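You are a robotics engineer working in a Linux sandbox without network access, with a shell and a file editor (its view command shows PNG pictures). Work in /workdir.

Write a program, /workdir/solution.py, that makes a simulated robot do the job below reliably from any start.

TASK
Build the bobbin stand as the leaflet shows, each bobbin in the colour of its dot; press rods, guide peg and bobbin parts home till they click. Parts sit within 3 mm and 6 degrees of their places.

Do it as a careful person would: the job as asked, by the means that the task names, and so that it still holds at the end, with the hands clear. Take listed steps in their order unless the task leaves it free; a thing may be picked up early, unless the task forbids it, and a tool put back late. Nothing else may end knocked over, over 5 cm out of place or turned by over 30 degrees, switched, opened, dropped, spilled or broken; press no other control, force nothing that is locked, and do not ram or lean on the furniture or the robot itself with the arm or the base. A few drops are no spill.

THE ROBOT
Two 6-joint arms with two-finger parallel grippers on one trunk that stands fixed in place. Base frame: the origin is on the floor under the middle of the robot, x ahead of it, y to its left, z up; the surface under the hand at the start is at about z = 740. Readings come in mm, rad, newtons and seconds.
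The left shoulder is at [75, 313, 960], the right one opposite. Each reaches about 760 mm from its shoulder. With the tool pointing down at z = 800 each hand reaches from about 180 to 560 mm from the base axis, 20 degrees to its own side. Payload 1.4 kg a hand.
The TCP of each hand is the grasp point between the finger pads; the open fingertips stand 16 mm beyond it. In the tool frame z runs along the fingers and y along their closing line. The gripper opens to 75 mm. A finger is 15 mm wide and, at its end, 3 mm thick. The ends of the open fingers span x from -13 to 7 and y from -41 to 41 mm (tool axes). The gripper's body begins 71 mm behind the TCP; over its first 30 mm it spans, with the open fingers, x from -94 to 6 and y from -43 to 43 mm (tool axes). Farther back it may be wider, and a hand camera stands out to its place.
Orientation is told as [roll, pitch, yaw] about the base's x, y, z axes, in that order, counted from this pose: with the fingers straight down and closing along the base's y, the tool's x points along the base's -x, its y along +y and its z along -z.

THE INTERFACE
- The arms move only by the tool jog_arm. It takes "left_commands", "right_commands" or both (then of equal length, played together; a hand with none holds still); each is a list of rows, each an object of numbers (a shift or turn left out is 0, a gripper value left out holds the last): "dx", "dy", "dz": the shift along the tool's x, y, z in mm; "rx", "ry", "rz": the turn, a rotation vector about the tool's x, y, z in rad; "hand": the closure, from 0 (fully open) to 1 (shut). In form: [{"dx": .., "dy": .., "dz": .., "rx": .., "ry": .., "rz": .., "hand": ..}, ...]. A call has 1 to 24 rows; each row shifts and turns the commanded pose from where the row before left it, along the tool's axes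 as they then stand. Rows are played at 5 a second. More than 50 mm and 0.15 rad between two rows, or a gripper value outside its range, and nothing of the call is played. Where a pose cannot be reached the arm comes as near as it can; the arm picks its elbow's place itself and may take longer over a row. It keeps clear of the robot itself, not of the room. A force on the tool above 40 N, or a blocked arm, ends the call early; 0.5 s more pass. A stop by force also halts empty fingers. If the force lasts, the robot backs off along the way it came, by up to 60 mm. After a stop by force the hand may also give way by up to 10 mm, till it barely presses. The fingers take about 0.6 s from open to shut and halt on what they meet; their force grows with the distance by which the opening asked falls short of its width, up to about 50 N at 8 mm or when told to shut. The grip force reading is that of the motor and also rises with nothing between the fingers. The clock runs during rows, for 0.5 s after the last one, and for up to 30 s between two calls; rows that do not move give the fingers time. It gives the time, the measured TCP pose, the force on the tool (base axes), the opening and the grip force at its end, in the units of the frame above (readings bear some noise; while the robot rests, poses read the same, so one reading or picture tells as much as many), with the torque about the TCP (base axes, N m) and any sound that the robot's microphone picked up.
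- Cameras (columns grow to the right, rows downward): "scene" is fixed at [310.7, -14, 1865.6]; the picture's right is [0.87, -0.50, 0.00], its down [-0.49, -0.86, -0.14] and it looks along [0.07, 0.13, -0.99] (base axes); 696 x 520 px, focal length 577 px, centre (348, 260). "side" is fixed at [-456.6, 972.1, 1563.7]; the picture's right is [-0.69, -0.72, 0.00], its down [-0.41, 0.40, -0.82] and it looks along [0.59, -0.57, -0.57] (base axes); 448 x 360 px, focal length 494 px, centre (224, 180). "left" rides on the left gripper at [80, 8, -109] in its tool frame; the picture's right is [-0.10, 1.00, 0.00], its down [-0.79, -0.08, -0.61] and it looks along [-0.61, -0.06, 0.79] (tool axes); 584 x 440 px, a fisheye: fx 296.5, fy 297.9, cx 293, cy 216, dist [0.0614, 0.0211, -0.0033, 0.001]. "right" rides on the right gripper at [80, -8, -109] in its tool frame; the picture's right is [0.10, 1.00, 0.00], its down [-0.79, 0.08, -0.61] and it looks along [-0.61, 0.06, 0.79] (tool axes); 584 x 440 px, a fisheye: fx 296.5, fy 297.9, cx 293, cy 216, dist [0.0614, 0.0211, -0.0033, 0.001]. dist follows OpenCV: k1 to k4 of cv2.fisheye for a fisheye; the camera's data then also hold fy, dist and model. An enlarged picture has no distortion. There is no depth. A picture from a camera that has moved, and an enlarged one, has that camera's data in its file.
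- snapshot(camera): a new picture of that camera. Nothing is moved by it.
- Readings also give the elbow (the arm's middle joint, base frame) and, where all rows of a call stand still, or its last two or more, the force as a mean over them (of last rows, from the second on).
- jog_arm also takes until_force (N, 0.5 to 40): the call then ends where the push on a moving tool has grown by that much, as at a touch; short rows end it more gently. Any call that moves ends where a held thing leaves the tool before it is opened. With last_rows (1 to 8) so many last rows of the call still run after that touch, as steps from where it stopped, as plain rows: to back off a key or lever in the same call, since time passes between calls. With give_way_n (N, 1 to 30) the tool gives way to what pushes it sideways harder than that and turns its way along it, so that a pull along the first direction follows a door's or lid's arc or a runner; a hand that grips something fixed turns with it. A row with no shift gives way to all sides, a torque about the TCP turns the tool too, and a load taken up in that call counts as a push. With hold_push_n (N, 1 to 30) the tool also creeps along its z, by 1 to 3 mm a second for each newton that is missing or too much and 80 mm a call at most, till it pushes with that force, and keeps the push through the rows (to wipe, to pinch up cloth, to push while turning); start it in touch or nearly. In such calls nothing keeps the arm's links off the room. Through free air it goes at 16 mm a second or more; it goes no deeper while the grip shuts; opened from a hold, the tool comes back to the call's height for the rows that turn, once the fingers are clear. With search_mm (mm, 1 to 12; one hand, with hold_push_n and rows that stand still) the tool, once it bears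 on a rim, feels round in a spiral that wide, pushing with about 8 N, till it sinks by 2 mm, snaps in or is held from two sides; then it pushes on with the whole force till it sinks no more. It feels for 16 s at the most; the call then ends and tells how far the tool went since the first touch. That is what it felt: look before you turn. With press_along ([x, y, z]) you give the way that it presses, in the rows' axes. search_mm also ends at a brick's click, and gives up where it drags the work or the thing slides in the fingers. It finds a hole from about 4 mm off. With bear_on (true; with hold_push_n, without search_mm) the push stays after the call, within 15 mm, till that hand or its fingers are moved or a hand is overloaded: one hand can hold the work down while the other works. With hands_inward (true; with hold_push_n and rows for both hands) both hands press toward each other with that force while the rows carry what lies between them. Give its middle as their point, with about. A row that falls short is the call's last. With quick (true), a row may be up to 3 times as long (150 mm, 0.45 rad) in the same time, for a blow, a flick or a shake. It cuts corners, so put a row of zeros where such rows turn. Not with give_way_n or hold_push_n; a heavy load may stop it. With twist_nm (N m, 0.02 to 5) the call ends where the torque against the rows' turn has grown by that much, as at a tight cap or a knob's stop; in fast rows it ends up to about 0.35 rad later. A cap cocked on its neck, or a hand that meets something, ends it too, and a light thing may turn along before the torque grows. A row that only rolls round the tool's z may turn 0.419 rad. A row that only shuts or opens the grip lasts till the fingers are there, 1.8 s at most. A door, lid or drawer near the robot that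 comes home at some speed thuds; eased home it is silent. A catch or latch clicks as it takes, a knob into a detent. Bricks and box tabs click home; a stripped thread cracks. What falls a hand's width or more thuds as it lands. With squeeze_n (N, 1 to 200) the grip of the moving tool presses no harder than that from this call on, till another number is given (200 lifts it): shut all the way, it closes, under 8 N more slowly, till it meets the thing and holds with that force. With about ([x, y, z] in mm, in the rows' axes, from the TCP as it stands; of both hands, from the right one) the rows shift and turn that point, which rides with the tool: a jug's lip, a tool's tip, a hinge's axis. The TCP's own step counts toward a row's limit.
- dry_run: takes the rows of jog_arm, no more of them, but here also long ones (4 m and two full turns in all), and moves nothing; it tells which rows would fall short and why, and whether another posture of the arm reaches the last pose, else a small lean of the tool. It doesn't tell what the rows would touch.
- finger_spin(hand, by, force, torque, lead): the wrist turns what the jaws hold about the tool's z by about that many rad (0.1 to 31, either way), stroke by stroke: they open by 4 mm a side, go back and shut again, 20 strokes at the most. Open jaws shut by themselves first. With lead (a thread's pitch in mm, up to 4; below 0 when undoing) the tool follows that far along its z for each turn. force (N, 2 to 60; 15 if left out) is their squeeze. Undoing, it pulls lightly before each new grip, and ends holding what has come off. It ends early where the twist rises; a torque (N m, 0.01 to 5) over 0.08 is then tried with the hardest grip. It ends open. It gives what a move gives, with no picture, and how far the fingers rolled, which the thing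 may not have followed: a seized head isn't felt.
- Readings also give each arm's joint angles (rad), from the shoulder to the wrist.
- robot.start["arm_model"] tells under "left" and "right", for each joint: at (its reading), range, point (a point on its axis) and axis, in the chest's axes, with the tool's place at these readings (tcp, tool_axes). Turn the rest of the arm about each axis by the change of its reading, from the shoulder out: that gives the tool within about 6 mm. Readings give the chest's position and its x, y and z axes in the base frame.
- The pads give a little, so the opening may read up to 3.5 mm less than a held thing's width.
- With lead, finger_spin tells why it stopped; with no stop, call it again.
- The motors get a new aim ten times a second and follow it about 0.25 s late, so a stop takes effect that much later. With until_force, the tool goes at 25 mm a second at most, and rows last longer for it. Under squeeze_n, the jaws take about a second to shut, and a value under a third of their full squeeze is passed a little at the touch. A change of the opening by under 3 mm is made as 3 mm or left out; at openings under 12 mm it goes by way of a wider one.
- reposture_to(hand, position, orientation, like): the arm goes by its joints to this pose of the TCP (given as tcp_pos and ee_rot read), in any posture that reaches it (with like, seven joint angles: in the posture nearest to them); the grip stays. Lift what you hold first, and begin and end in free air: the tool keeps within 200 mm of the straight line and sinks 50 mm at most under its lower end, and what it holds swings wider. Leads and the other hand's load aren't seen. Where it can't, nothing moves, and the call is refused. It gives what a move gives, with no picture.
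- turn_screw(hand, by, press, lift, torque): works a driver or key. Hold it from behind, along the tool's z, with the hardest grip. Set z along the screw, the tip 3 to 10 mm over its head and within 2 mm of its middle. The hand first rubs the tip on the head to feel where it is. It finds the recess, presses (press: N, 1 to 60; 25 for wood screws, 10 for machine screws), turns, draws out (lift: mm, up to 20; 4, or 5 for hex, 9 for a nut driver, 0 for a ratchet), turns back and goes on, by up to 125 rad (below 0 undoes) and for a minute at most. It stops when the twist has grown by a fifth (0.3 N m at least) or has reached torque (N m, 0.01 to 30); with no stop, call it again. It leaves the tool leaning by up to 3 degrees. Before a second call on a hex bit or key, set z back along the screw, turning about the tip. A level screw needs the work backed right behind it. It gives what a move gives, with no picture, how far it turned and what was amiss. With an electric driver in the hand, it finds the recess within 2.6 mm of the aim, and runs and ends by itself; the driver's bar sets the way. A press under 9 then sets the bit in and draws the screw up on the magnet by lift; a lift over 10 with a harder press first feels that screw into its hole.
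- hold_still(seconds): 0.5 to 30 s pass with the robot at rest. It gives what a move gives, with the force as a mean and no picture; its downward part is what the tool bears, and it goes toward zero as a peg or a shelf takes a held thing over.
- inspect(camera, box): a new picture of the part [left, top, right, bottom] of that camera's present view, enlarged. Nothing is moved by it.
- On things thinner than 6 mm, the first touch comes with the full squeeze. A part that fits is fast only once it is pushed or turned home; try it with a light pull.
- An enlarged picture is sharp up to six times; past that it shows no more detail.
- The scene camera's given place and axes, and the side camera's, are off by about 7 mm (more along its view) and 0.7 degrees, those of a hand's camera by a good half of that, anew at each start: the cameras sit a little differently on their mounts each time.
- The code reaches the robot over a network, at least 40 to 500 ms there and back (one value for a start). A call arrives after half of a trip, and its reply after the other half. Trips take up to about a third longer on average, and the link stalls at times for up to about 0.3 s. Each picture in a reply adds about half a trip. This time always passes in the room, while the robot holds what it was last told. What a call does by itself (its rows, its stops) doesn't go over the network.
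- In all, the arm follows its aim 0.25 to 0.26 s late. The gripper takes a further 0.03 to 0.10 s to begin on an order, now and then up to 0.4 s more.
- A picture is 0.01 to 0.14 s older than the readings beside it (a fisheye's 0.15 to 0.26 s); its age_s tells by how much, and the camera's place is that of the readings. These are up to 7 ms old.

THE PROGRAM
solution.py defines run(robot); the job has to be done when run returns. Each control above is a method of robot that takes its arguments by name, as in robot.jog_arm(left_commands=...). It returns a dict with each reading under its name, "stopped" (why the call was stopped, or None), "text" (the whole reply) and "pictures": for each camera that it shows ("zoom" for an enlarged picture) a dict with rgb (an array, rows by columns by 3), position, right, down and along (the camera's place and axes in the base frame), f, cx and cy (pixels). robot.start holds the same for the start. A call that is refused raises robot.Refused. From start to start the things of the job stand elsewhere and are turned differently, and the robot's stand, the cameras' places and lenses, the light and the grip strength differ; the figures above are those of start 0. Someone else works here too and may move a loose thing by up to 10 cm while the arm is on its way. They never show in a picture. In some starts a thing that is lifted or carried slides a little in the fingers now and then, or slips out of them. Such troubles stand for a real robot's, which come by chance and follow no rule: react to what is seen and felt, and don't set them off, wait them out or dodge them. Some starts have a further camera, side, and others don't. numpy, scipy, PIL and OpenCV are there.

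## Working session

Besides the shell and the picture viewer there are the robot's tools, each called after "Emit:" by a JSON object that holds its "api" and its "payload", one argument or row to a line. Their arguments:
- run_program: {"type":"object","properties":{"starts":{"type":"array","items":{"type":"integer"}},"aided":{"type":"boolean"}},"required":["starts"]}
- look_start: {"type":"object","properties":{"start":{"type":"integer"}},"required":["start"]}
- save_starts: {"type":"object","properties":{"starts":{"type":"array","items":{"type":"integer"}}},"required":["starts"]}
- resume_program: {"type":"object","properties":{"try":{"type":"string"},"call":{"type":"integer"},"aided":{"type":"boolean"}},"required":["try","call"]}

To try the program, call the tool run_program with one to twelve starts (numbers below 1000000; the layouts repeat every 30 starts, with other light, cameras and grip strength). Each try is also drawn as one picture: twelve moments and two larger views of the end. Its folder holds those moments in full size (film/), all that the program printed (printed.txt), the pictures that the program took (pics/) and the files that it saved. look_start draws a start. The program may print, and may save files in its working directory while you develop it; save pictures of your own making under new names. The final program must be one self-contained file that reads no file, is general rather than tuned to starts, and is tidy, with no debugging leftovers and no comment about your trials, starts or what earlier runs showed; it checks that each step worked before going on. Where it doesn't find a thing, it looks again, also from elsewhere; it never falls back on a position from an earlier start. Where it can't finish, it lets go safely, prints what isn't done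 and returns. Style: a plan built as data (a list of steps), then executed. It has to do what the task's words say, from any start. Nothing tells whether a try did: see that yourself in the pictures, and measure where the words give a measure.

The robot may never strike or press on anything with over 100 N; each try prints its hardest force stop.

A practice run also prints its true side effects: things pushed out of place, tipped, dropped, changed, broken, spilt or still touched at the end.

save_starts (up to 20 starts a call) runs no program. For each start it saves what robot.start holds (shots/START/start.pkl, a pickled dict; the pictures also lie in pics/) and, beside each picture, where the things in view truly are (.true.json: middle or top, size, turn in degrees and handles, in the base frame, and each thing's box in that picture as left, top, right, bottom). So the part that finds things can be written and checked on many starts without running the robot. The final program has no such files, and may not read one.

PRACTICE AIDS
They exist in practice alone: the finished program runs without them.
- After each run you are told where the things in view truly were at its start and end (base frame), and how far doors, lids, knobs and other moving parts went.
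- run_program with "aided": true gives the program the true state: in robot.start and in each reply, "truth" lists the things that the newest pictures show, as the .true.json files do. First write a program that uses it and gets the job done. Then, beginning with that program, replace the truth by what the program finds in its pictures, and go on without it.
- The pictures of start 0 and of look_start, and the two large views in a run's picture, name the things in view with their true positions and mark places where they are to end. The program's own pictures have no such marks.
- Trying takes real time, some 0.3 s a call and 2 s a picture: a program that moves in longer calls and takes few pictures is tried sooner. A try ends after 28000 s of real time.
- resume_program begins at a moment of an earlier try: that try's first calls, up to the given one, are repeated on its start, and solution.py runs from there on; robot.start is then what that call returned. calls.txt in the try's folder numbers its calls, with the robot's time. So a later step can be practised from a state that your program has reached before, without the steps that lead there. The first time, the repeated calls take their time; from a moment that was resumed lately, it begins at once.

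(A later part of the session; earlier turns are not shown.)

```bash
cd /workdir && cmp solution.py dev/final_054.py && echo same; ls src; wc -l src/*.py; cat dev/fake.py | head -120
```

```text
same
a_geometry.py
b_shapes.py
c_vision.py
d_model.py
e_room.py
f_arm.py
g_find.py
gg_yarn.py
h_plan.py
hh_lies.py
i_bench.py
j_hands.py
k_job.py
   165 src/a_geometry.py
   191 src/b_shapes.py
   172 src/c_vision.py
    80 src/d_model.py
   103 src/e_room.py
   210 src/f_arm.py
   167 src/g_find.py
    30 src/gg_yarn.py
   220 src/h_plan.py
    69 src/hh_lies.py
   532 src/i_bench.py
   349 src/j_hands.py
   247 src/k_job.py
  2535 total
# offline smoke test: ideal arms, no vision, no contact
exec(open('dev/lib.py').read()); exec(open('dev/trace.py').read()); exec(open('dev/xt.py').read())
from truth import things
import traceback, builtins
TR=[]
def trace(*a): TR.append(a)
def checkpoint(j): pass
def show(*a): pass
class Fake:
    class Refused(Exception): pass
    def __init__(s,st):
        s.start=pickle.load(open(f'shots/{st}/start.pkl','rb')); s.T={n:readT(s.start,n) for n in SIDES}; s.w={n:75. for n in SIDES}; s.t=0; s.n=0
    def jog_arm(s,**k):
        s.n+=1
        for n in SIDES:
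            for r in k.get(n+'_commands',[]):
                v=np.array([r.get(c,0) for c in ("dx","dy","dz","rx","ry","rz")]); s.t+=.2
                if norm(v[:3])>50 or norm(v[3:])>.15: raise s.Refused(f'row too long {v}')
                s.T[n]=s.T[n]@twist(v)
                if 'hand' in r: s.w[n]=75*(1-r['hand']) if r['hand']<1 else s.job.errand.move.grasp.width-1
        s.t+=.7; out=dict(time=s.t,stopped=None)
        for n in SIDES: out.update({n+'_tcp_pos':s.T[n][:3,3],n+'_ee_rot':Rotation.from_matrix(s.T[n][:3,:3]@FINGERS_DOWN).as_euler('xyz'),n+'_grip_width':s.w[n],n+'_ft_force':[0,0,0],n+'_joint angles':np.zeros(7)})
        return out
FRICTION=FRICTION*0
Bench.find_plank=lambda s: False
Bench.look_round=Bench.sharpen=Hand.feel=lambda *a: None
def measure(s,part,at,focus): p=Body(part.shape,at); p.match=1; return p
Bench.measure=measure
def hunt(s,part,guesses): part.lost=False
Bench.hunt=hunt
def orient(s,core):
    core.oriented=True
    if abs(core.pose[2,2])<.5 and np.random.rand()<.5: core.pose=core.pose@core.kind.flip
Bench.orient=orient
def push(s,T,point,*forces):
    f=-forces[-1][2]
    if f>=12 or s.held.kind is END_KIND and f==4 and np.random.rand()<.4: s.rig.clicks+=1
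    return dict(stopped=None)
Arm.push=push
def layout(s):
    r=Fake(s); T=things(s); job=r.job=Job(r); b=job.bench; b.parts=[]
    if s==0: T.append(dict(name='bobbin core tray',centre=[328,-178,755],yaw=-93))
    b.plank=Body(PLANK,true_pose([t for t in T if 'plank' in t['name']][0])); b.rig.look=lambda *a: b.scene; b.find_leaflet()
    for t in T:
        k=true_kind(t['name'])
        if k: b.parts.append(Part(k,t['name'].split()[0] if k in (WHORL_KIND,CORE_KIND,END_KIND) else None,true_pose(t)))
        elif 'tray' in t['name']: n='right' if 'core' in t['name'] else 'left'; b.fixtures[n]=Body(TRAYS[n].shape,true_pose(t))
    if 'right' not in b.fixtures:
        rods=np.array([p.middle for p in b.parts if p.kind is ROD_KIND]); rods=rods[np.argsort(-rods[:,1])]; y=heading(rods[-1]-rods[0]); b.fixtures['right']=Body(CORE_TRAY,flat(*rods[1,:2],740,y)@shift(30,-120,0))
    if 'left' not in b.fixtures:
        P=np.array([p.middle for p in b.parts if p.kind in (WHORL_KIND,END_KIND)]); b.fixtures['left']=Body(DISC_TRAY,flat(*(P.min(0)+P.max(0))[:2]/2,740,np.pi/2))
    for n in SIDES: b.walls[n]=SIDES[n]*max(SIDES[n]*b.fixtures[n].pose[1,3]+TRAYS[n].wall,420)
    for st in PLAN:
        if sum(suits(p,st) for p in b.parts)<sum(x.kind is st.kind and x.colour==st.colour for x in PLAN):
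            job.todo.remove(st)
    return r,job
if __name__=='__main__':
  for s in map(int,sys.argv[1:]):
    TR.clear(); r,job=layout(s); t0=time.process_time(); lines=[]
    def print(*a): lines.append(' '.join(map(str,a)))
    try: job.work()
    except Trouble as t: lines.append('GIVE UP '+str(t))
    except Exception: traceback.print_exc()
    job.stand_clear()
    hopes=[a[1] for a in TR if a[0]=='watch']
    builtins.print(s,'cpu',round(time.process_time()-t0),'t',round(r.t),'jogs',r.n,'todo',len(job.todo),'watch',len(hopes),np.percentile(hopes,[0,10,50]).round(1),[l for l in lines if not l.startswith('seated')],flush=True)
```

```bash
cd /workdir && cat src/h_plan.py
```

```text
# ------------------------------------------------------- grasps and stances

ROD_TOP, DISC_MIDDLE = 130.0, 14.0
BACK_OFF, HOVER = 50.0, 30.0
# A grasp that is not firm will do to move a part, but not to seat it.
Grasp = namedtuple("Grasp", "pose width merit firm", defaults=(True,))
Stance = namedtuple("Stance", "score tool opening")
Move = namedtuple("Move", "score arm grasp pick place target")
# A pose of a part, how far it has to go straight up from there, and the force (N) that presses it if this is its seat.
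Spot = namedtuple("Spot", "pose rise force", defaults=(0,))


class Kind:
    """A sort of part: its shape, how it may be held, and the turns that leave it unchanged.

    lift is how far it has to rise straight up from where it lies; play is how freely it may roll, pitch and yaw there.
    A part that has righting grasps cannot be taken by the others once it is overturned.
    """

    def __init__(self, name, shape, grasps, righting=(), spins=36, two_ended=False, lift=16, axis=UP, play=(1, 1, 1)):
        self.name, self.shape, self.righting, self.lift, self.axis, self.play = name, shape, righting, lift, axis, play
        self.height = shape.corners[:, 2].max()
        self.middle = UP * self.height / 2
        self.grasps = [g for g in grasps if PALM.gap(apply(g.pose, shape.skin), 9) > 5]
        turns = [flat(0, 0, 0, a) for a in np.arange(spins) * 2 * np.pi / spins]
        self.flip = pose(rot(EX * np.pi), 2 * self.middle)
        self.turns = np.array(turns + [self.flip @ T for T in turns if two_ended])

    def probe(self, at, mm, turn):
        """A body to be aligned with a part that lies within about mm and turn degrees of the pose at."""
        return Body(self.shape, at, spread(mm, np.multiply(turn, self.play), rot(UP * heading(at[:3, 0]))), self.middle)


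def hinged(height, turn):
    """A turn of a part about a point of its axis."""
    return shift(0, 0, height) @ pose(rot(np.asarray(turn, float))) @ shift(0, 0, -height)


def grasp(tilt, contact, at, width, merit):
    """The upright part's point at is held at the pads' point contact, the tool leaning by tilt degrees."""
    upright = pose(tool_pose((0, 0, 0), 0, np.radians(tilt))[:3, :3].T, contact)
    return Grasp(upright @ shift(*-np.asarray(at, float)), width, merit)


def end_grasps(length, contact, merit):
    """Grasps of a lying part between its two ends."""
    return [Grasp(pose(rot(EX * a), contact) @ shift(0, 0, -length / 2), length, merit)
            for a in (np.pi / 2, -np.pi / 2)]


def tip_drop(tilt, contact):
    """How far the fingertips reach below the contact point of a tool that leans by tilt degrees."""
    down = np.sin(np.radians(tilt)) * EX + np.cos(np.radians(tilt)) * UP
    return ((FINGER.corners - contact) @ down).max()


def boss_grasps(width):
    """Grasps of the boss on top of a disc, with the fingertips just above the disc."""
    contacts = [(tilt, np.array([3.5 if tilt > 25 else 1.0, 0, 13]))
                for tilt in (-35, -25, -15, 0, 15, 25, 35, 42, 49, 55, 62)]
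    return [grasp(tilt, c, UP * (19 + tip_drop(tilt, c)), width, -(tilt / 70) ** 2) for tilt, c in contacts]


TILTS = (-60, -50, -40, -25, -10, 10, 25, 35, 45, 55, 62, 70)
CROSSWISE = (-120, -105, -90, -75, 80, 90, 105, 120, 130, 140)
ROD_GRASPS = [grasp(t, (0, 0, 4), UP * h, 8, -h / 150 - ((t - 35) / 60) ** 2)
              for t in TILTS for h in (60, 80, 105, 130)]
ROD_GRASPS += [grasp(t, (x, 0, 13.5), UP * h, 8, -2) for h in (74, 110)
               for t, x in ((62, -3), (70, -3), (90, 1), (-75, 5), (-60, 5), (-50, 5))]
CORE_GRASPS = [grasp(t, (0, 0, 6), UP * h, 33, -((t - 20) / 90) ** 2 - h / 100) for t in TILTS for h in (35, 48)]
CORE_GRASPS += [grasp(t, (0, 0, z), UP * h, 33, -1 - (z + h) / 50)
                for t in (-75, 80, 90) for z in (6, 11) for h in (35, 56)]
CORE_GRASPS += [grasp(t, (0, 0, 8), UP * h, 33, -2.5) for t in (-150, -125, -100, 110, 135, 160) for h in (22, 35)]
CORE_GRASPS += end_grasps(70, (0, 0, 4), -3)
PEG_GRASPS = [grasp(t, c, UP * (h + tip_drop(t, c)), 18, merit) for t in TILTS for h, merit in ((16, 0), (44, -1))
              for c in [np.array([-4.0, 0, 8] if t > 0 else [1.0, 0, 11])]]
PEG_GRASPS += [grasp(t, (1 + 2 * (t > 110), 0, z), UP * h, 18, merit - (z - 11) / 4)
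               for t in CROSSWISE for z in (11, 13.5) for h, merit in ((21, 0), (54, -1))]
PEG_GRASPS += end_grasps(61, (1, 0, 10), -1.5) + end_grasps(61, (3, 0, 12), -2)
RIM_GRASPS = [grasp(t, (1, 0, 9), UP * DISC_MIDDLE, 60, 0) for t in range(90, 271, 9)]
RAIL_GRASPS = [grasp(t, (1, 0, 8), (x, 0, 3 + tip_drop(t, (1, 0, 8))), 22, -(x / 70) ** 2 - (t / 70) ** 2)
               for t in (-35, -20, 0, 15, 30, 45, 55) for x in range(-88, 89, 22)]
MAKESHIFTS = [grasp(t, (1, 0, 10), (x, 0, up + tip_drop(t, (1, 0, 10))), 22, -2.5 - up / 9)._replace(firm=False)
              for t in (-35, -20, 0, 20, 45) for x in (-103, -99, 0, 99, 103) for up in (3, 9) if x or up > 3]
ROLLS = [hinged(10, EX * roll) for roll in degrees(0, 360, 90)]
ROLLED_GRASPS = [Grasp(g.pose @ shift(0, 0, -8) @ roll, width, g.merit) for g in RAIL_GRASPS if g.merit > -0.6
                 for roll, width in zip(ROLLS[1:], (20, 22, 20))]

PEG_KIND = Kind("guide peg", PEG, PEG_GRASPS)
ROD_KIND = Kind("rod", ROD, ROD_GRASPS, two_ended=True, lift=66)
WHORL_KIND = Kind("whorl", WHORL, boss_grasps(15.6), RIM_GRASPS)
CORE_KIND = Kind("core", CORE, CORE_GRASPS)
END_KIND = Kind("end", END, boss_grasps(24.4), RIM_GRASPS, lift=22)
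RAIL_KIND = Kind("rail", RAIL, RAIL_GRASPS + MAKESHIFTS, ROLLED_GRASPS, spins=2, axis=EX, play=(0.05, 0.4, 0.6))


class Planner:
    """Finds how a part gets from where it lies to its seat, by way of a resting place if need be."""

    def __init__(self, bench, clutter, kind, holds):
        self.bench, self.clutter, self.kind, self.holds = bench, clutter, kind, holds

    def stance(self, arm, hold, spot):
        """The best way for an arm to hold a part at a spot, or None."""
        tools = spot.pose @ self.kind.turns @ inv(hold.pose)
        leans = np.abs(tools[:, 2, 1])
        gaps = (tools[:, 2, :3] @ fingers(FINGER.corners, hold.width).T).min(1) + tools[:, 2, 3] - self.clutter.floor
        possible = (leans < (0.9 if self.kind is RAIL_KIND else 0.6)) & (gaps > 0)
        if not possible.any() or spot.force and not hold.firm:
            return None
        tools, leans, gaps = tools[possible], leans[possible], gaps[possible]
        lifts = np.linspace(0, spot.rise, int(spot.rise / 25) + 2)
        paths = np.stack([shift(0, 0, up) @ tools for up in lifts]
                         + [tools @ shift(0, 0, -BACK_OFF * k) for k in (0.5, 1)], 1)
        postures = arm.model.rough(paths)
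        room = leeway(postures).min(1)
        wring = np.nan_to_num((postures[:, 0, 4] - np.pi / 2) ** 2 + 0.3 * postures[:, 0, 5] ** 2)
        hopes = 6 * np.minimum(room - 0.35, 0) - 0.3 * wring - 8 * leans ** 2
        for flop in self.bench.flops:
            hopes -= 1.5 * np.exp(-(((tools - flop) / (0.5, 0.5, 0.5, 40)) ** 2).sum((1, 2)))
        best = None
        for i in sorted(np.flatnonzero(room > 0.06), key=lambda i: -hopes[i]):
            for spare, cost in ((24, 0), (14, 0.3), (8, 0.8)):
                if best and hopes[i] - cost <= best.score:
                    break
                opening = min(hold.width + spare, 75)
                slack = 6.0 * (gaps[i] - leans[i] * (opening - hold.width) / 2 > -1)
                for k, T in enumerate(paths[i]):
                    if slack > 0:
                        slack = self.clutter.slack(arm.model, T, hold.width if 0 < k < len(lifts) else opening,
                                                   enough=slack, graze=9)
                score = hopes[i] - cost - 1.5 * (1 - slack / 6) ** 2
                if slack > 0 and spot.force:
                    foot = hold.pose[:3, 3]
                    score -= ramp(self.bench.room_to_press(arm, tools[i], foot, 0.85 * spot.force), 3, -15) * 2
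                    score -= ramp(arm.model.give(postures[i, 0], foot, 0.7 * spot.force), 210, 290) * 1.5
                if slack > 0 and (not best or score > best.score):
                    best = Stance(score, tools[i], opening)
        return best

    def stances(self, spot, among=None):
        """The stance for each of the holds that has one at a spot."""
        lowest = apply(spot.pose, self.kind.shape.corners)[:, 2].min()
        self.clutter.floor = min(self.bench.support(apply(spot.pose, self.kind.middle)[:2]), TRAY, lowest)
        found = {i: self.stance(*self.holds[i], spot) for i in (range(len(self.holds)) if among is None else among)}
        return {i: s for i, s in found.items() if s}

    def ease(self, stances):
        return max((s.score + self.holds[i][1].merit for i, s in stances.items()), default=-np.inf)

    def move(self, picks, places, target):
        moves = [Move(self.holds[i][1].merit + picks[i].score + places[i].score,
                      *self.holds[i], picks[i], places[i], target)
                 for i in picks.keys() & places.keys()]
        return max(moves, key=lambda m: m.score, default=None)

    def direct(self, picks, target):
        return self.move(picks, self.stances(target, picks), target)

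    def to_rest(self, picks, rests):
        """The best move to one of the first resting places that can be reached, or None; upright and low is best."""
        moves = filter(None, (self.direct(picks, rest) for rest in rests))
        return max(itertools.islice(moves, 16), default=None,
                   key=lambda m: m.score + 5 * m.target.pose[2, 2] - m.target.pose[2, 3] / 12)

    def by_rest(self, picks, seat, rests):
        """The move to the best resting place, scored with the move from there to the seat, or None."""
        places, best = self.stances(seat), None
        if not (picks and places):
            return None
        ideal = self.ease(picks) + self.ease(places)
        for count, rest in enumerate(rests):
            if best and best.score > ideal - 0.5 - count / 10:
                break
            first = self.direct(picks, rest)
            second = first and self.direct(places, rest)
            if second and (not best or first.score + second.score > best.score):
                best = first._replace(score=first.score + second.score)
        return best

    def first_move(self, picks, seat, rests):
        """The first move on the best way to the seat, or None."""
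        move = self.direct(picks, seat)
        if move and move.score > -4.5:
            return move
        detour = self.by_rest(picks, seat, rests)
        return detour if not move or detour and detour.score - 1 > move.score else move


def viewpoints(arm, target, distances, elevations, count=4000):
    """Tool poses within easy reach whose camera looks past the fingers at the target."""
    low, high = np.transpose([distances, np.radians(elevations), (-np.pi, np.pi), (0.08, 0.36), (-0.35, 0.35)])
    distance, elevation, azimuth, above, aside = np.random.default_rng(0).uniform(low, high, (count, 5)).T
    sight = np.c_[np.cos(elevation) * np.cos(azimuth), np.cos(elevation) * np.sin(azimuth), -np.sin(elevation)]
    angles = np.c_[azimuth + aside, elevation + above - np.pi / 2]
    tools = np.tile(np.eye(4), (count, 1, 1))
    tools[:, :3, :3] = Rotation.from_euler("ZY", angles).as_matrix() @ FINGERS_DOWN
    tools[:, :3, 3] = target - sight * distance[:, None] - tools[:, :3, :3] @ arm.model.mount[:3, 3]
    return tools[leeway(arm.model.rough(tools)) > 0.2]


def parking(arm):
    """Tool poses on an arm's own side, the handiest first."""
    spots = itertools.product((310, 230), (310, 390, 470), (1010, 1100, 1190), (0, 0.6, 1.2), (0.45, 1.0))
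    tools = np.array([tool_pose((x, y * arm.side, z), yaw * arm.side, tilt) for x, y, z, yaw, tilt in spots])
    postures = arm.model.rough(tools)
    order = np.argsort(norm(postures - postures[0], axis=1))
    return tools[order][leeway(postures[order]) > 0.15]


def in_sight(arm, T, points, bodies=()):
    """Which of the points the hand's camera sees with the tool at T."""
    camera = T @ arm.model.mount
    seen = arm.lens.shows(arm.lens.project(points, camera), 15)
    for body in (Body(gripper_shape(round(arm.width)), T), *bodies):
        if seen.any():
            seen &= ~body.hides(camera[:3, 3], points, 1.0)
    return seen
```

```bash
cd /workdir && cat src/e_room.py; cat src/b_shapes.py | sed -n 95,191p
```

```text
# ---------------------------------------------------------------- collisions

LINK_RADIUS = 42.0
BALL = LINK_RADIUS * unit([v for v in itertools.product((-1, 0, 1), repeat=3) if any(v)])
Load = namedtuple("Load", "shape pose")


def fingers(points, width):
    """Points of one finger, on both fingers at an opening."""
    return np.vstack([(points + (0, width / 2, 0)) * (1, sign, 1) for sign in (1, -1)])


def room_around(points, T, links, width, load, enough, least=0.0):
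    """The room (mm) between points and an arm with its load beyond the safety margins, from least to enough."""
    local = apply(inv(T), points[norm(points - apply(T, (-10, 0, -90)), axis=1) < 150 + enough])
    room = PALM.gap(local, enough + 4) - 4
    local[:, 1] = np.abs(local[:, 1]) - width / 2
    room = FINGER.gap(local, room + 1) - 1
    reach = LINK_RADIUS + 8 + enough
    near = points[((points > links.min(0) - reach) & (points < links.max(0) + reach)).all(1)]
    if room >= least and len(near):
        room = min(room, cdist(near, links).min() - LINK_RADIUS - 8)
    if room >= least and load:
        room = load.shape.gap(apply(inv(T @ load.pose), points), room)
    return room


class Clutter:
    """All that an arm must not touch: points on things, the floor, the walls, and by a wide berth the other arm."""

    def __init__(self, points, walls, floor, other, berth):
        self.points, self.walls, self.floor, self.other, self.berth = points, walls, floor, other, berth

    def slack(self, model, T, width, load=None, enough=8.0, least=0.0, graze=0.0):
        """The room (mm) left around the arm, told between least and enough.

        The fingertips are taken to be graze mm farther from the floor than they are.
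        """
        q = model.rough(T)
        if leeway(q) < -0.1:
            return -100.0
        upper, links = model.links(q)
        tips, palm = apply(T, fingers(FINGER.corners, width)), apply(T, PALM.corners)
        sideways = np.r_[tips[:, 1], palm[:, 1], links[:, 1] - LINK_RADIUS, links[:, 1] + LINK_RADIUS]
        slack = min(enough, tips[:, 2].min() + graze - self.floor, palm[:, 2].min() - self.floor - 4,
                    sideways.min() - self.walls[0], self.walls[1] - sideways.max(),
                    PALM.gap(apply(inv(T), upper), 99) - LINK_RADIUS - 5)
        if load:
            slack = min(slack, apply(T @ load.pose, load.shape.corners)[:, 2].min() - self.floor)
        for points, berth in ((self.other, self.berth), (self.points, 0)):
            if slack >= least and len(points):
                slack = room_around(points, T, links, width, load, slack + berth, least + berth) - berth
        return slack

    def route(self, model, start, goal, width, load, margin, pinch):
        """Postures from start to goal that keep margin mm of slack, or None.

        Near an end, the way may be pinch mm tighter than the end itself.
        Branches grow from both ends, mostly upwards and backwards, until two of them can be joined.
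        """
        ends = [model.tool(q) for q in (start, goal)]
        spare = [self.slack(model, T, width, load, margin, -50) for T in ends]

        def clear(a, b):
            path = between(model.side, a, b, 12, 0.06)
            for i in sorted(range(len(path)), key=lambda i: i % 5):
                T = model.tool(path[i])
                need = min(margin, *(s - pinch + 0.1 * norm(T[:3, 3] - end[:3, 3]) for s, end in zip(spare, ends)))
                if self.slack(model, T, width, load, margin, need) < need - 1e-6:
                    return False
            return True

        def shortened(path):
            if len(path) == 2:
                return path
            skip = next((i for i in range(len(path) - 1, 1, -1) if clear(path[0], path[i])), 1)
            return [path[0], *shortened(path[skip:])] if skip < len(path) - 1 else [path[0], path[-1]]

        if clear(start, goal):
            return [start, goal]
        rng, trees = np.random.default_rng(0), ([[start]], [[goal]])
        for turn in range(int(2400 / margin)):
            own, far = trees[turn % 2], trees[1 - turn % 2]
            branch = own[rng.integers(len(own)) * (rng.random() < 0.7)]
            T, size = model.tool(branch[-1]), rng.uniform(0.1, 1)
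            away = rng.uniform(0, 200) * UP - rng.uniform(0, 100) * T[:3, 2] + rng.normal(0, min(10 + turn, 70), 3)
            q = model.rough(shift(*size * away) @ T) + size * rng.normal(0, min(turn / 200, 0.25), 6)
            if leeway(q) > 0.05 and clear(branch[-1], q):
                own.append([*branch, q])
                for other in [far[0], *sorted(far[1:], key=lambda other: norm(other[-1] - q))[:1]]:
                    if clear(q, other[-1]):
                        return shortened([*own[-1], *other[::-1]][::-1 if turn % 2 else 1])
        return None


def between(side, a, b, mm, turn):
    """Postures after a up to b, evenly spaced, in steps of the tool under mm and turn."""
    tools = [forward(side, q) for q in np.linspace(a, b, 7)]
    steps = np.array([untwist(inv(A) @ B) for A, B in zip(tools, tools[1:])])
    count = int(6 * max(norm(steps[:, :3], axis=1).max() / mm, norm(steps[:, 3:], axis=1).max() / turn)) + 1
    return np.linspace(a, b, count + 1)[1:]
def circle(centre, radius, n):
    a = np.arange(n) * 2 * np.pi / n
    out = np.c_[np.cos(a), np.sin(a), 0 * a]
    return centre + radius * out, np.cross(UP, out)


ROD_HOLES = [np.array([x, 16.0, 0]) for x in (-88, 0, 88)]
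DOTS = [np.array([x, -40.0, 0.5]) for x in (-88, 0, 88)]
PEG_HOLE = np.array([44.0, -40.0, 0])


def plank_shape():
    shape = Shape().box((-135, -60, -30), (135, 60, 0), edges=False).frame(135, 60, 0)
    shape.lines += [(np.array([x, y, -26.0]), np.array([x, y, -1.0])) for x in (-135, 135) for y in (-60, 60)]
    shape.circles((5.1, 0), at=PEG_HOLE[:2])
    for hole, dot in zip(ROD_HOLES, DOTS):
        shape.circles((4.6, 0), at=hole[:2]).circles((9, dot[2]), at=dot[:2])
    return shape


def disc(shape):
    return shape.turned((29, 10), (30, 11), (30, 17), (29, 18)).circles((30, 11), (30, 17), (29, 18))


def tray_shape():
    shape = Shape()
    for s in (1, -1):
        shape.box(*np.sort([(s * 125, -170, 0), (s * 130, 170, 12)], 0), edges=False)
        shape.box(*np.sort([(-130, s * 165, 0), (130, s * 170, 12)], 0), edges=False)
    return shape.frame(130, 170, 12).frame(125, 165, 12)


def rail_shape():
    """The edges of its ends and holes count threefold, since they alone tell where it is and which way up."""
    shape = Shape().box((-105, -11, 0), (105, 11, 20))
    shape.lines += 2 * [(a, b) for a, b in shape.lines if a[0] == b[0]]
    for hole in 3 * ROD_HOLES:
        shape.circles((4.8, 0), at=(hole[0], 0))
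    return shape


def finger_pieces(shape, sign=1, half=0.0):
    """Adds one finger, its outline given as x, z and the y of its inner and outer faces."""
    tip, neck = [(7, 16, 0, 3), (-4, 16, 0, 3)], [(7, -10, 0.5, 7.3), (-29, -10, 1, 7.3)]
    waist = [(7, -36, 1, 18), (-56, -36, 2, 14)]
    heel = [(7, -50, 1.5, 24), (-94, -52, 2, 22), (7, -64, 2, 24), (-94, -64, 2, 24)]
    for outline in (tip + neck, neck + waist, waist + heel):
        shape.hull([(x, sign * (half + y), z) for x, z, *faces in outline for y in faces])
    return shape


def hand_body():
    return Shape().box((-94, -48, -98), (8, 48, -64), edges=False).box((-88, -31, -195), (-13, 31, -98), edges=False)


def palm_shape():
    """The gripper's body and motor, and the camera on its stalk."""
    cube = np.array(list(itertools.product((-13, 13), (-21, 21), (-13, 13))))
    return hand_body().box((-14, -12, -125), (75, 12, -113)).hull(cube @ rot(EY * 0.657) + (86, 0, -122))


@functools.lru_cache(None)
def gripper_shape(width):
    """What a gripper at an opening hides from a camera."""
    return finger_pieces(finger_pieces(hand_body(), 1, width / 2), -1, width / 2)


def finger_outline(width):
    """The edges of the fingers that stand against the background in their own camera's picture."""
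    shape = Shape()
    lines = [((-6, -0.15, 14), (-37.9, 1.56, -20)), ((7, 3.3, 14), (7, 7.04, -7)), ((7, 8.38, -13), (7, 21.84, -45)),
             ((6.3, 0.3, 16), (6.3, 2.3, 16)), ((5, 0.23, 16), (-3, 0.23, 16))]
    shape.lines = [(np.array(line) + (0, width / 2, 0)) * (1, sign, 1) for line in lines for sign in (1, -1)]
    return shape


FINGER, PALM = finger_pieces(Shape()), palm_shape()
PLANK = plank_shape()
DISC_TRAY = tray_shape()
CORE_TRAY = tray_shape().box((-92, 106, 6), (92, 134, 30))
RACK_HOLES = [np.array([x, 120.0, 6]) for x in (-80, -30, 20, 80)]
STAND = Shape().box((20, -435, 800), (165, 435, 897)).box((-90, -45, 897), (10, 45, 1300))
STAND.box((15, 255, 897), (110, 345, 1000)).box((15, -345, 897), (110, -255, 1000))
LEAFLET = Shape().hull([(x, y, z) for x, z in ((0, 0), (150, 260), (200, 0)) for y in (-210, 210)])
FRINGE = Shape().hull([(x, y, z) for x, z in ((-12, 0), (33, 78), (60, 0)) for y in (-40, 40)])
RAIL = rail_shape()
ROD = Shape().turned((3, 0), (4, 1), (4, 147), (3, 148)).circles((3, 0), (3, 148))
PEG = (Shape().turned((3.2, 0), (4.4, 1.4), (4.4, 12.9)).turned((8.9, 12.9), (8.9, 27), (5.4, 38.9))
       .turned((5.4, 38.9), (8.9, 51.4), (8.9, 56.5), (7.3, 59.3), (4, 60.7), (1, 61))
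       .circles((3.2, 0), (4.4, 1.4), (8.9, 12.9)))
WHORL = (disc(Shape()).turned((20, 0), (20, 4), (17, 10)).turned((7.8, 18), (7.8, 26.8), (6.6, 28))
         .circles((20, 0), (7.8, 18), (7.8, 26.8), (5, 28)))
END = (disc(Shape()).turned((6.6, 0), (7.8, 1.2), (7.8, 10)).turned((12.2, 18), (12.2, 29), (11.2, 30))
       .circles((6.6, 0), (12.2, 18), (12.2, 29), (5.4, 30)))
CORE = (Shape().turned((11.5, 0), (12, 0.5), (12, 69.5), (11.5, 70))
        .turned((15.9, 8), (16.55, 8.7), (16.55, 61.3), (15.9, 62))
        .circles((12, 0.5), (8.6, 0), (15.9, 8), (15.9, 62), (12, 69.5), (8.6, 70)))
```

```bash
cd /workdir && cat src/k_job.py; cat src/d_model.py
```

```text
# ------------------------------------------------------------------- the job

# A step seats one part: seat is the place of its foot on the plank, gates are the heights of the
# rims that the foot has to pass on its way down, and force (N) is the most that it is pressed with.
# A keyed part clicks only when it is turned the right way.
Step = namedtuple("Step", "kind colour seat gates force clicks keyed", defaults=(32, True, False))
PLAN = [
    Step(PEG_KIND, None, PEG_HOLE - 13 * UP, [0]),
    *(Step(ROD_KIND, None, hole - 18 * UP, [0]) for hole in ROD_HOLES),
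    *(Step(WHORL_KIND, colour, hole, [ROD_TOP], force=8, clicks=False) for colour, hole in zip(COLOURS, ROD_HOLES)),
    *(Step(CORE_KIND, colour, hole + 18 * UP, [ROD_TOP, 28]) for colour, hole in zip(COLOURS, ROD_HOLES)),
    *(Step(END_KIND, colour, hole + 78 * UP, [ROD_TOP, 88], keyed=True) for colour, hole in zip(COLOURS, ROD_HOLES)),
    Step(RAIL_KIND, None, ROD_HOLES[1] + 118 * UP, [ROD_TOP], force=10, clicks=False),
]
Errand = namedtuple("Errand", "step part move")
MOVES_PER_STEP, SECONDS_PER_STEP = 14, 2000


def suits(part, step):
    return part.kind is step.kind and part.colour == step.colour


class Job:
    """Works through the plan, one errand of a hand at a time."""

    def __init__(self, robot):
        self.bench = Bench(Rig(robot), [Part(step.kind, step.colour) for step in PLAN])
        self.todo, self.unclicked, self.errand, self.stance, self.setbacks = list(PLAN), [], None, None, 0

    def seat(self, step):
        return Spot(self.bench.plank.pose @ shift(*step.seat), step.gates[0] - step.seat[2] + HOVER, step.force)

    def prepare(self):
        """Finds the plank, lets each arm learn its errors on it, and takes stock of the trays."""
        bench = self.bench
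        persist(bench.find_plank)
        persist(bench.find_leaflet)
        for arm in bench.arms:
            persist(bench.calibrate, arm)
            persist(bench.survey, arm)

    def work(self):
        """Runs errands until all steps are done, or until one of them has taken too many or too long."""
        while self.todo:
            left, deadline = len(self.todo), self.bench.rig.time + SECONDS_PER_STEP
            for _ in range(MOVES_PER_STEP):
                try:
                    self.advance()
                except Trouble as trouble:
                    print(f"Trying again: {trouble}.")
                    trace("TROUBLE", trouble)  #dev
                    persist(self.recover)
                if len(self.todo) < left or self.bench.rig.time > deadline:
                    break
            if len(self.todo) == left:
                raise Trouble("too many attempts have failed")

    def advance(self):
        """Takes a part unless one is in hand, and brings it to its seat or to a resting place."""
        self.stance = None
        self.bench.find_plank()
        if not self.errand:
            errand = step, part, move = self.choose()
            trace("===", str(part), move.arm.name, move.score, tilt_of(move.pick.tool), tilt_of(move.place.tool), "seat" if move.target.force else "rest", self.bench.rig.reply["time"])  #dev
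            self.errand, self.stance, self.setbacks = errand, move.pick, 0
            Hand(self.bench, move.arm).take(part, move, 0 if self.threaded(part.pose, step) else part.kind.lift)
            checkpoint(self)  #dev
        step, part, move = self.errand
        hand = Hand(self.bench, move.arm)
        if self.threaded(hand.where(), step):
            self.fit(hand, step, move.pick._replace(tool=move.arm.tool))
        else:
            self.deliver(hand)
        self.errand = None
        checkpoint(self)  #dev

    def choose(self):
        """The next errand: a part on its way to a seat of the present stage, or one that is in the way of it."""
        bench, kind = self.bench, self.todo[0].kind
        side = next(SIDES[name] for name, tray in TRAYS.items() if kind in tray.kinds)
        stage = sorted((s for s in self.todo if s.kind is kind),
                       key=lambda s: -norm(self.seat(s).pose[:3, 3] - column(side)))
        for part in bench.loose():
            if part.kind is kind and part.lost:
                seats = [self.seat(s).pose for s in stage if suits(part, s)]
                seats = [seat for seat in seats if norm(seat[:2, 3] - part.whereabouts) < 60]
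                bench.hunt(part, [Part(kind, part.colour, shift(0, 0, up) @ seat) for seat in seats for up in (0, 9)])
        pairs = [(step, part) for step in stage for part in bench.loose() if suits(part, step) and not part.lost]
        if not pairs:
            raise Trouble(f"the {Part(kind, stage[0].colour)} is not to be found")
        pairs.sort(key=lambda pair: not self.threaded(pair[1].pose, pair[0]))
        for step, part in pairs:
            if kind is CORE_KIND and not part.oriented and not self.threaded(part.pose, step):
                bench.orient(part)
            planner = bench.planner(part)
            if self.threaded(part.pose, step):
                picks = planner.stances(Spot(part.pose, 14, step.force))
                move = planner.move(picks, picks, self.seat(step))
            elif part.overturned:
                move = planner.to_rest(planner.stances(part.spot), bench.rests(part))
            else:
                move = planner.first_move(planner.stances(part.spot), self.seat(step), bench.rests(part))
            if move:
                return Errand(step, part, move)
        for _, part in pairs:
            for blocker in bench.blockers(part):
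                step, planner = next(s for s in self.todo if suits(blocker, s)), bench.planner(blocker)
                move = planner.by_rest(planner.stances(blocker.spot), self.seat(step), bench.rests(blocker, part))
                if move:
                    return Errand(step, blocker, move)
        pairs[0][1].lost = True
        raise Trouble(f"there is no way to take the {pairs[0][1]}")

    def threaded(self, at, step):
        """Whether a part with the pose at already stands on the axis of a step's seat."""
        ends = apply(inv(self.seat(step).pose) @ at, [(0, 0, 0), 2 * step.kind.middle])
        return norm(ends[:, :2], axis=1).max() < 9 and ends[:, 2].min() < step.gates[0] - step.seat[2] - 2

    def deliver(self, hand):
        """Brings the part in a hand to where its errand leads, else to another seat that it suits, else aside."""
        planned, part, move = self.errand
        steps = sorted((s for s in self.todo if suits(part, s)), key=lambda s: s is not planned)
        for step in steps * (self.setbacks < 3):
            place = self.stance = self.place_for(move, self.seat(step) if move.target.force else move.target)
            if place and move.target.force:
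                self.errand = Errand(step, part, move)
                return self.fit(hand, step, place)
            if place:
                return hand.set_down(place.tool, place.opening, part.kind.lift)
        self.put_aside(hand)

    def place_for(self, move, target):
        """The planned stance at the target, or a new one after a setback, a slide of the part or a move of the seat."""
        arm = move.arm
        changes = untwist(inv(move.grasp.pose) @ arm.load.pose), untwist(inv(move.target.pose) @ target.pose)
        if not self.setbacks and all(norm(change[:3]) < 4 and norm(change[3:]) < 0.1 for change in changes):
            return move.place._replace(tool=move.place.tool @ move.grasp.pose @ inv(arm.load.pose))
        return self.bench.planner(arm.held, holder=arm).stances(target).get(0)

    def guide(self, hand, step, near):
        """A guide to that pose of the held part on its seat which is most like a given one."""
        seated = self.seat(step).pose @ step.kind.turns
        return Guide(hand, step, min(seated, key=lambda T: norm(T[:3, :3] - near[:3, :3])))

    def fit(self, hand, step, place):
        """Seats the part in a hand, lets go of it and checks that it sits right."""
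        part, guide = hand.arm.held, self.guide(hand, step, place.tool @ hand.arm.load.pose)
        try:
            if not self.threaded(hand.where(), step):
                guide.hover()
            guide.lead()
        finally:
            if guide.clicked:
                self.tick_off(step, part, guide.goal(0))
        part.pose, part.views = guide.goal(0), []
        hand.release(place.opening)
        if not guide.clicked:
            guide.verify()
            self.tick_off(step, part, part.pose)
            self.unclicked += [part] * step.clicks
        print("seated", part, guide.clicked, round(self.bench.rig.time))  #dev

    def tick_off(self, step, part, at):
        part.pose, part.seated = at, True
        self.todo = [other for other in self.todo if other is not step]

    def put_aside(self, hand):
        """Lays a held part on a free spot, or lets it go as close above one as the hand can get, in a tray if it can.

        It keeps the turn that it has in the hand only if it cannot be laid down from close by.
        """
        arm, part = hand.arm, hand.arm.held
        planner, as_held = self.bench.planner(part, holder=arm), poised(part.kind, hand.where()[:3, :3], [3])
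        ways = [(up, lies) for ups in ((0, 10, 25, 40), (60, 90)) for lies in (None, as_held) for up in ups]
        for up, lies in ways:
            for rest in self.bench.rests(part, lies=lies, penned=bool(up or lies)):
                place = planner.stances(rest._replace(pose=shift(0, 0, up) @ rest.pose)).get(0)
                if place:
                    hand.set_down(place.tool, place.opening, part.kind.lift)
                    part.pose, part.lost = rest.pose, True
                    return
        raise Trouble(f"there is no place to set the {part} down")

    def recover(self):
        """Notes which stance did not work, and frees the hand from a part that has slipped out or is on the stand."""
        self.setbacks += 1
        if self.stance:
            self.bench.flops.append(self.stance.tool)
        if not self.errand:
            return
        step, part, move = self.errand
        arm, hand = move.arm, Hand(self.bench, move.arm)
        with contextlib.suppress(Trouble):
            self.bench.park(arm.other)
        if arm.held and part.seated:
            arm.straight(arm.tool, step=5)
            hand.release(arm.width + 14)
        elif arm.held and arm.width < 3:
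            part.near, part.pose, part.lost = hand.where()[:2, 3], None, True
            hand.release(20)
        elif arm.held:
            self.guide(hand, step, hand.where()).break_off()
        if not arm.held:
            self.errand = None

    def stand_clear(self):
        """Sets down whatever is still held and takes both hands away."""
        for arm in self.bench.arms:
            with contextlib.suppress(Trouble):
                if arm.held:
                    persist(self.put_aside, Hand(self.bench, arm))
        for arm in self.bench.arms:
            with contextlib.suppress(Trouble):
                persist(self.bench.park, arm)
            if not arm.held:
                arm.open(75)


def persist(action, *arguments):
    """Does something, trying up to three times."""
    for tries_left in (2, 1, 0):
        try:
            return action(*arguments)
        except Trouble as trouble:
            trace("TROUBLE", trouble)  #dev
            if not tries_left:
                raise
            print(f"Trying again: {trouble}.")


def run(robot):
    job = Job(robot)
    try:
        job.prepare()
        checkpoint(job)  #dev
        job.work()
    except Trouble as trouble:
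        print(f"Giving up: {trouble}.")
    job.stand_clear()
    for step in job.todo:
        print(f"Not done: the {Part(step.kind, step.colour)} is not fitted.")
    for part in job.unclicked:
        print(f"Not done: the {part} is in its place but has not clicked.")
    if not job.todo and not job.unclicked:
        print("The bobbin stand is built.")


# --------------------------------------------------------------- calibration

class ArmModel:
    """Where a tool truly is for given joint readings, learned from looks at the plank.

    The unknowns are the errors of the arm's base and of the hand, the joints' zero errors,
    their sag under the links' weight, and the play of the first joint.
    """

    SCALE = np.r_[[15] * 3, [0.015] * 3, [3] * 3, [0.01] * 3, [0.025] * 6,
                  [0.0005, 0.001, 0.003, 0.006, 0.002], 0.001]
    USUAL = np.r_[8, 0, 0, 0, -0.012, 0, [0] * 9, 0.03, 0, 0, [0.0005, 0.0007, 0.007, 0.012, 0], -0.0015]
    TYPICAL = np.array([0, 0.5, 1.7, 0.5, 1.57, 0])

    def __init__(self, side, mount):
        self.side, self.mount, self.looks = side, mount, []
        self.adopt(np.zeros(len(self.SCALE)))

    def adopt(self, errors):
        self.errors, self.values = errors, self.USUAL + errors * self.SCALE
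        self.base = shift(*column(self.side)) @ twist(self.values[:6]) @ shift(*-column(self.side))
        self.hand, self.sag = twist(self.values[6:12]), np.r_[0, self.values[18:23]]
        self.usual = self.offsets(self.TYPICAL)

    def offsets(self, q, way=0.0):
        return self.values[12:18] + self.sag * weight_torques(self.side, q) + np.r_[self.values[23] * way, np.zeros(5)]

    def tool(self, q, way=0.0):
        return self.base @ forward(self.side, q + self.offsets(q, way)) @ self.hand

    def links(self, q):
        """Points along the axis of the upper arm, and along those of the forearm, the wrist and its motor."""
        points, axes, _ = chain(self.side, q + self.usual)
        shoulder, elbow, fore, wrist, motor = apply(self.base, np.r_[points, [points[3] + 66 * self.side * axes[4]]])
        lower = np.r_[np.linspace(elbow, fore, 9), np.linspace(fore, wrist, 3)[1:], np.linspace(fore, motor, 4)[1:]]
        return np.linspace(shoulder, elbow, 9), lower

    def rough(self, T):
        """The joint readings for a true pose or a stack of them, with the usual sag."""
        return joints(self.side, inv(self.base) @ T @ inv(self.hand)) - self.usual

    def readings(self, T, way=0.0):
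        """The joint readings at which the tool truly has the pose T."""
        q = self.rough(T)
        true = q + self.usual
        for _ in range(3):
            q = true - self.offsets(q, way)
        return q

    def strained(self, q, point, force):
        """The posture to aim at for a point of the tool to exert a force (N) in the posture q."""
        return q + push_torques(self.side, q, point, force) * (1 / STIFFNESS + self.sag)

    def give(self, q, point, force):
        """How far (mm) the aim has to lie beyond the tool to press down with a force; too far, and the robot stops."""
        return norm((forward(self.side, self.strained(q, point, -force * UP)) - forward(self.side, q))[:3, 3])

    def learn(self, q, way, camera, plank):
        """Adds a look in which the plank, seen from the pose camera, was aligned as the body plank."""
        back = np.kron(np.eye(2), plank.pose[:3, :3].T)
        noise = back @ (plank.covariance + spread(0.4, 0.1)) @ back.T
        self.looks.append((q, way, inv(camera) @ plank.pose, np.linalg.cholesky(np.linalg.inv(noise)).T))

    def misfits(self, plank, errors):
        self.adopt(errors)
        return np.array([weight @ untwist(inv(plank) @ self.tool(q, way) @ self.mount @ seen)
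                         for q, way, seen, weight in self.looks])

    def solve(self, plank):
        errors = self.errors
        for _ in range(3):
            misfit = self.misfits(plank, errors)
            trust = np.repeat(1 / np.sqrt(1 + (misfit ** 2).sum(1) / 25), 6)
            slopes = np.array([(self.misfits(plank, errors + 1e-4 * e) - misfit).ravel() * trust / 1e-4
                               for e in np.eye(len(errors))])
            information = slopes @ slopes.T + np.eye(len(errors))
            errors = errors - np.linalg.solve(information, slopes @ (misfit.ravel() * trust) + errors)
        return norm(self.misfits(plank, errors), axis=1)
```

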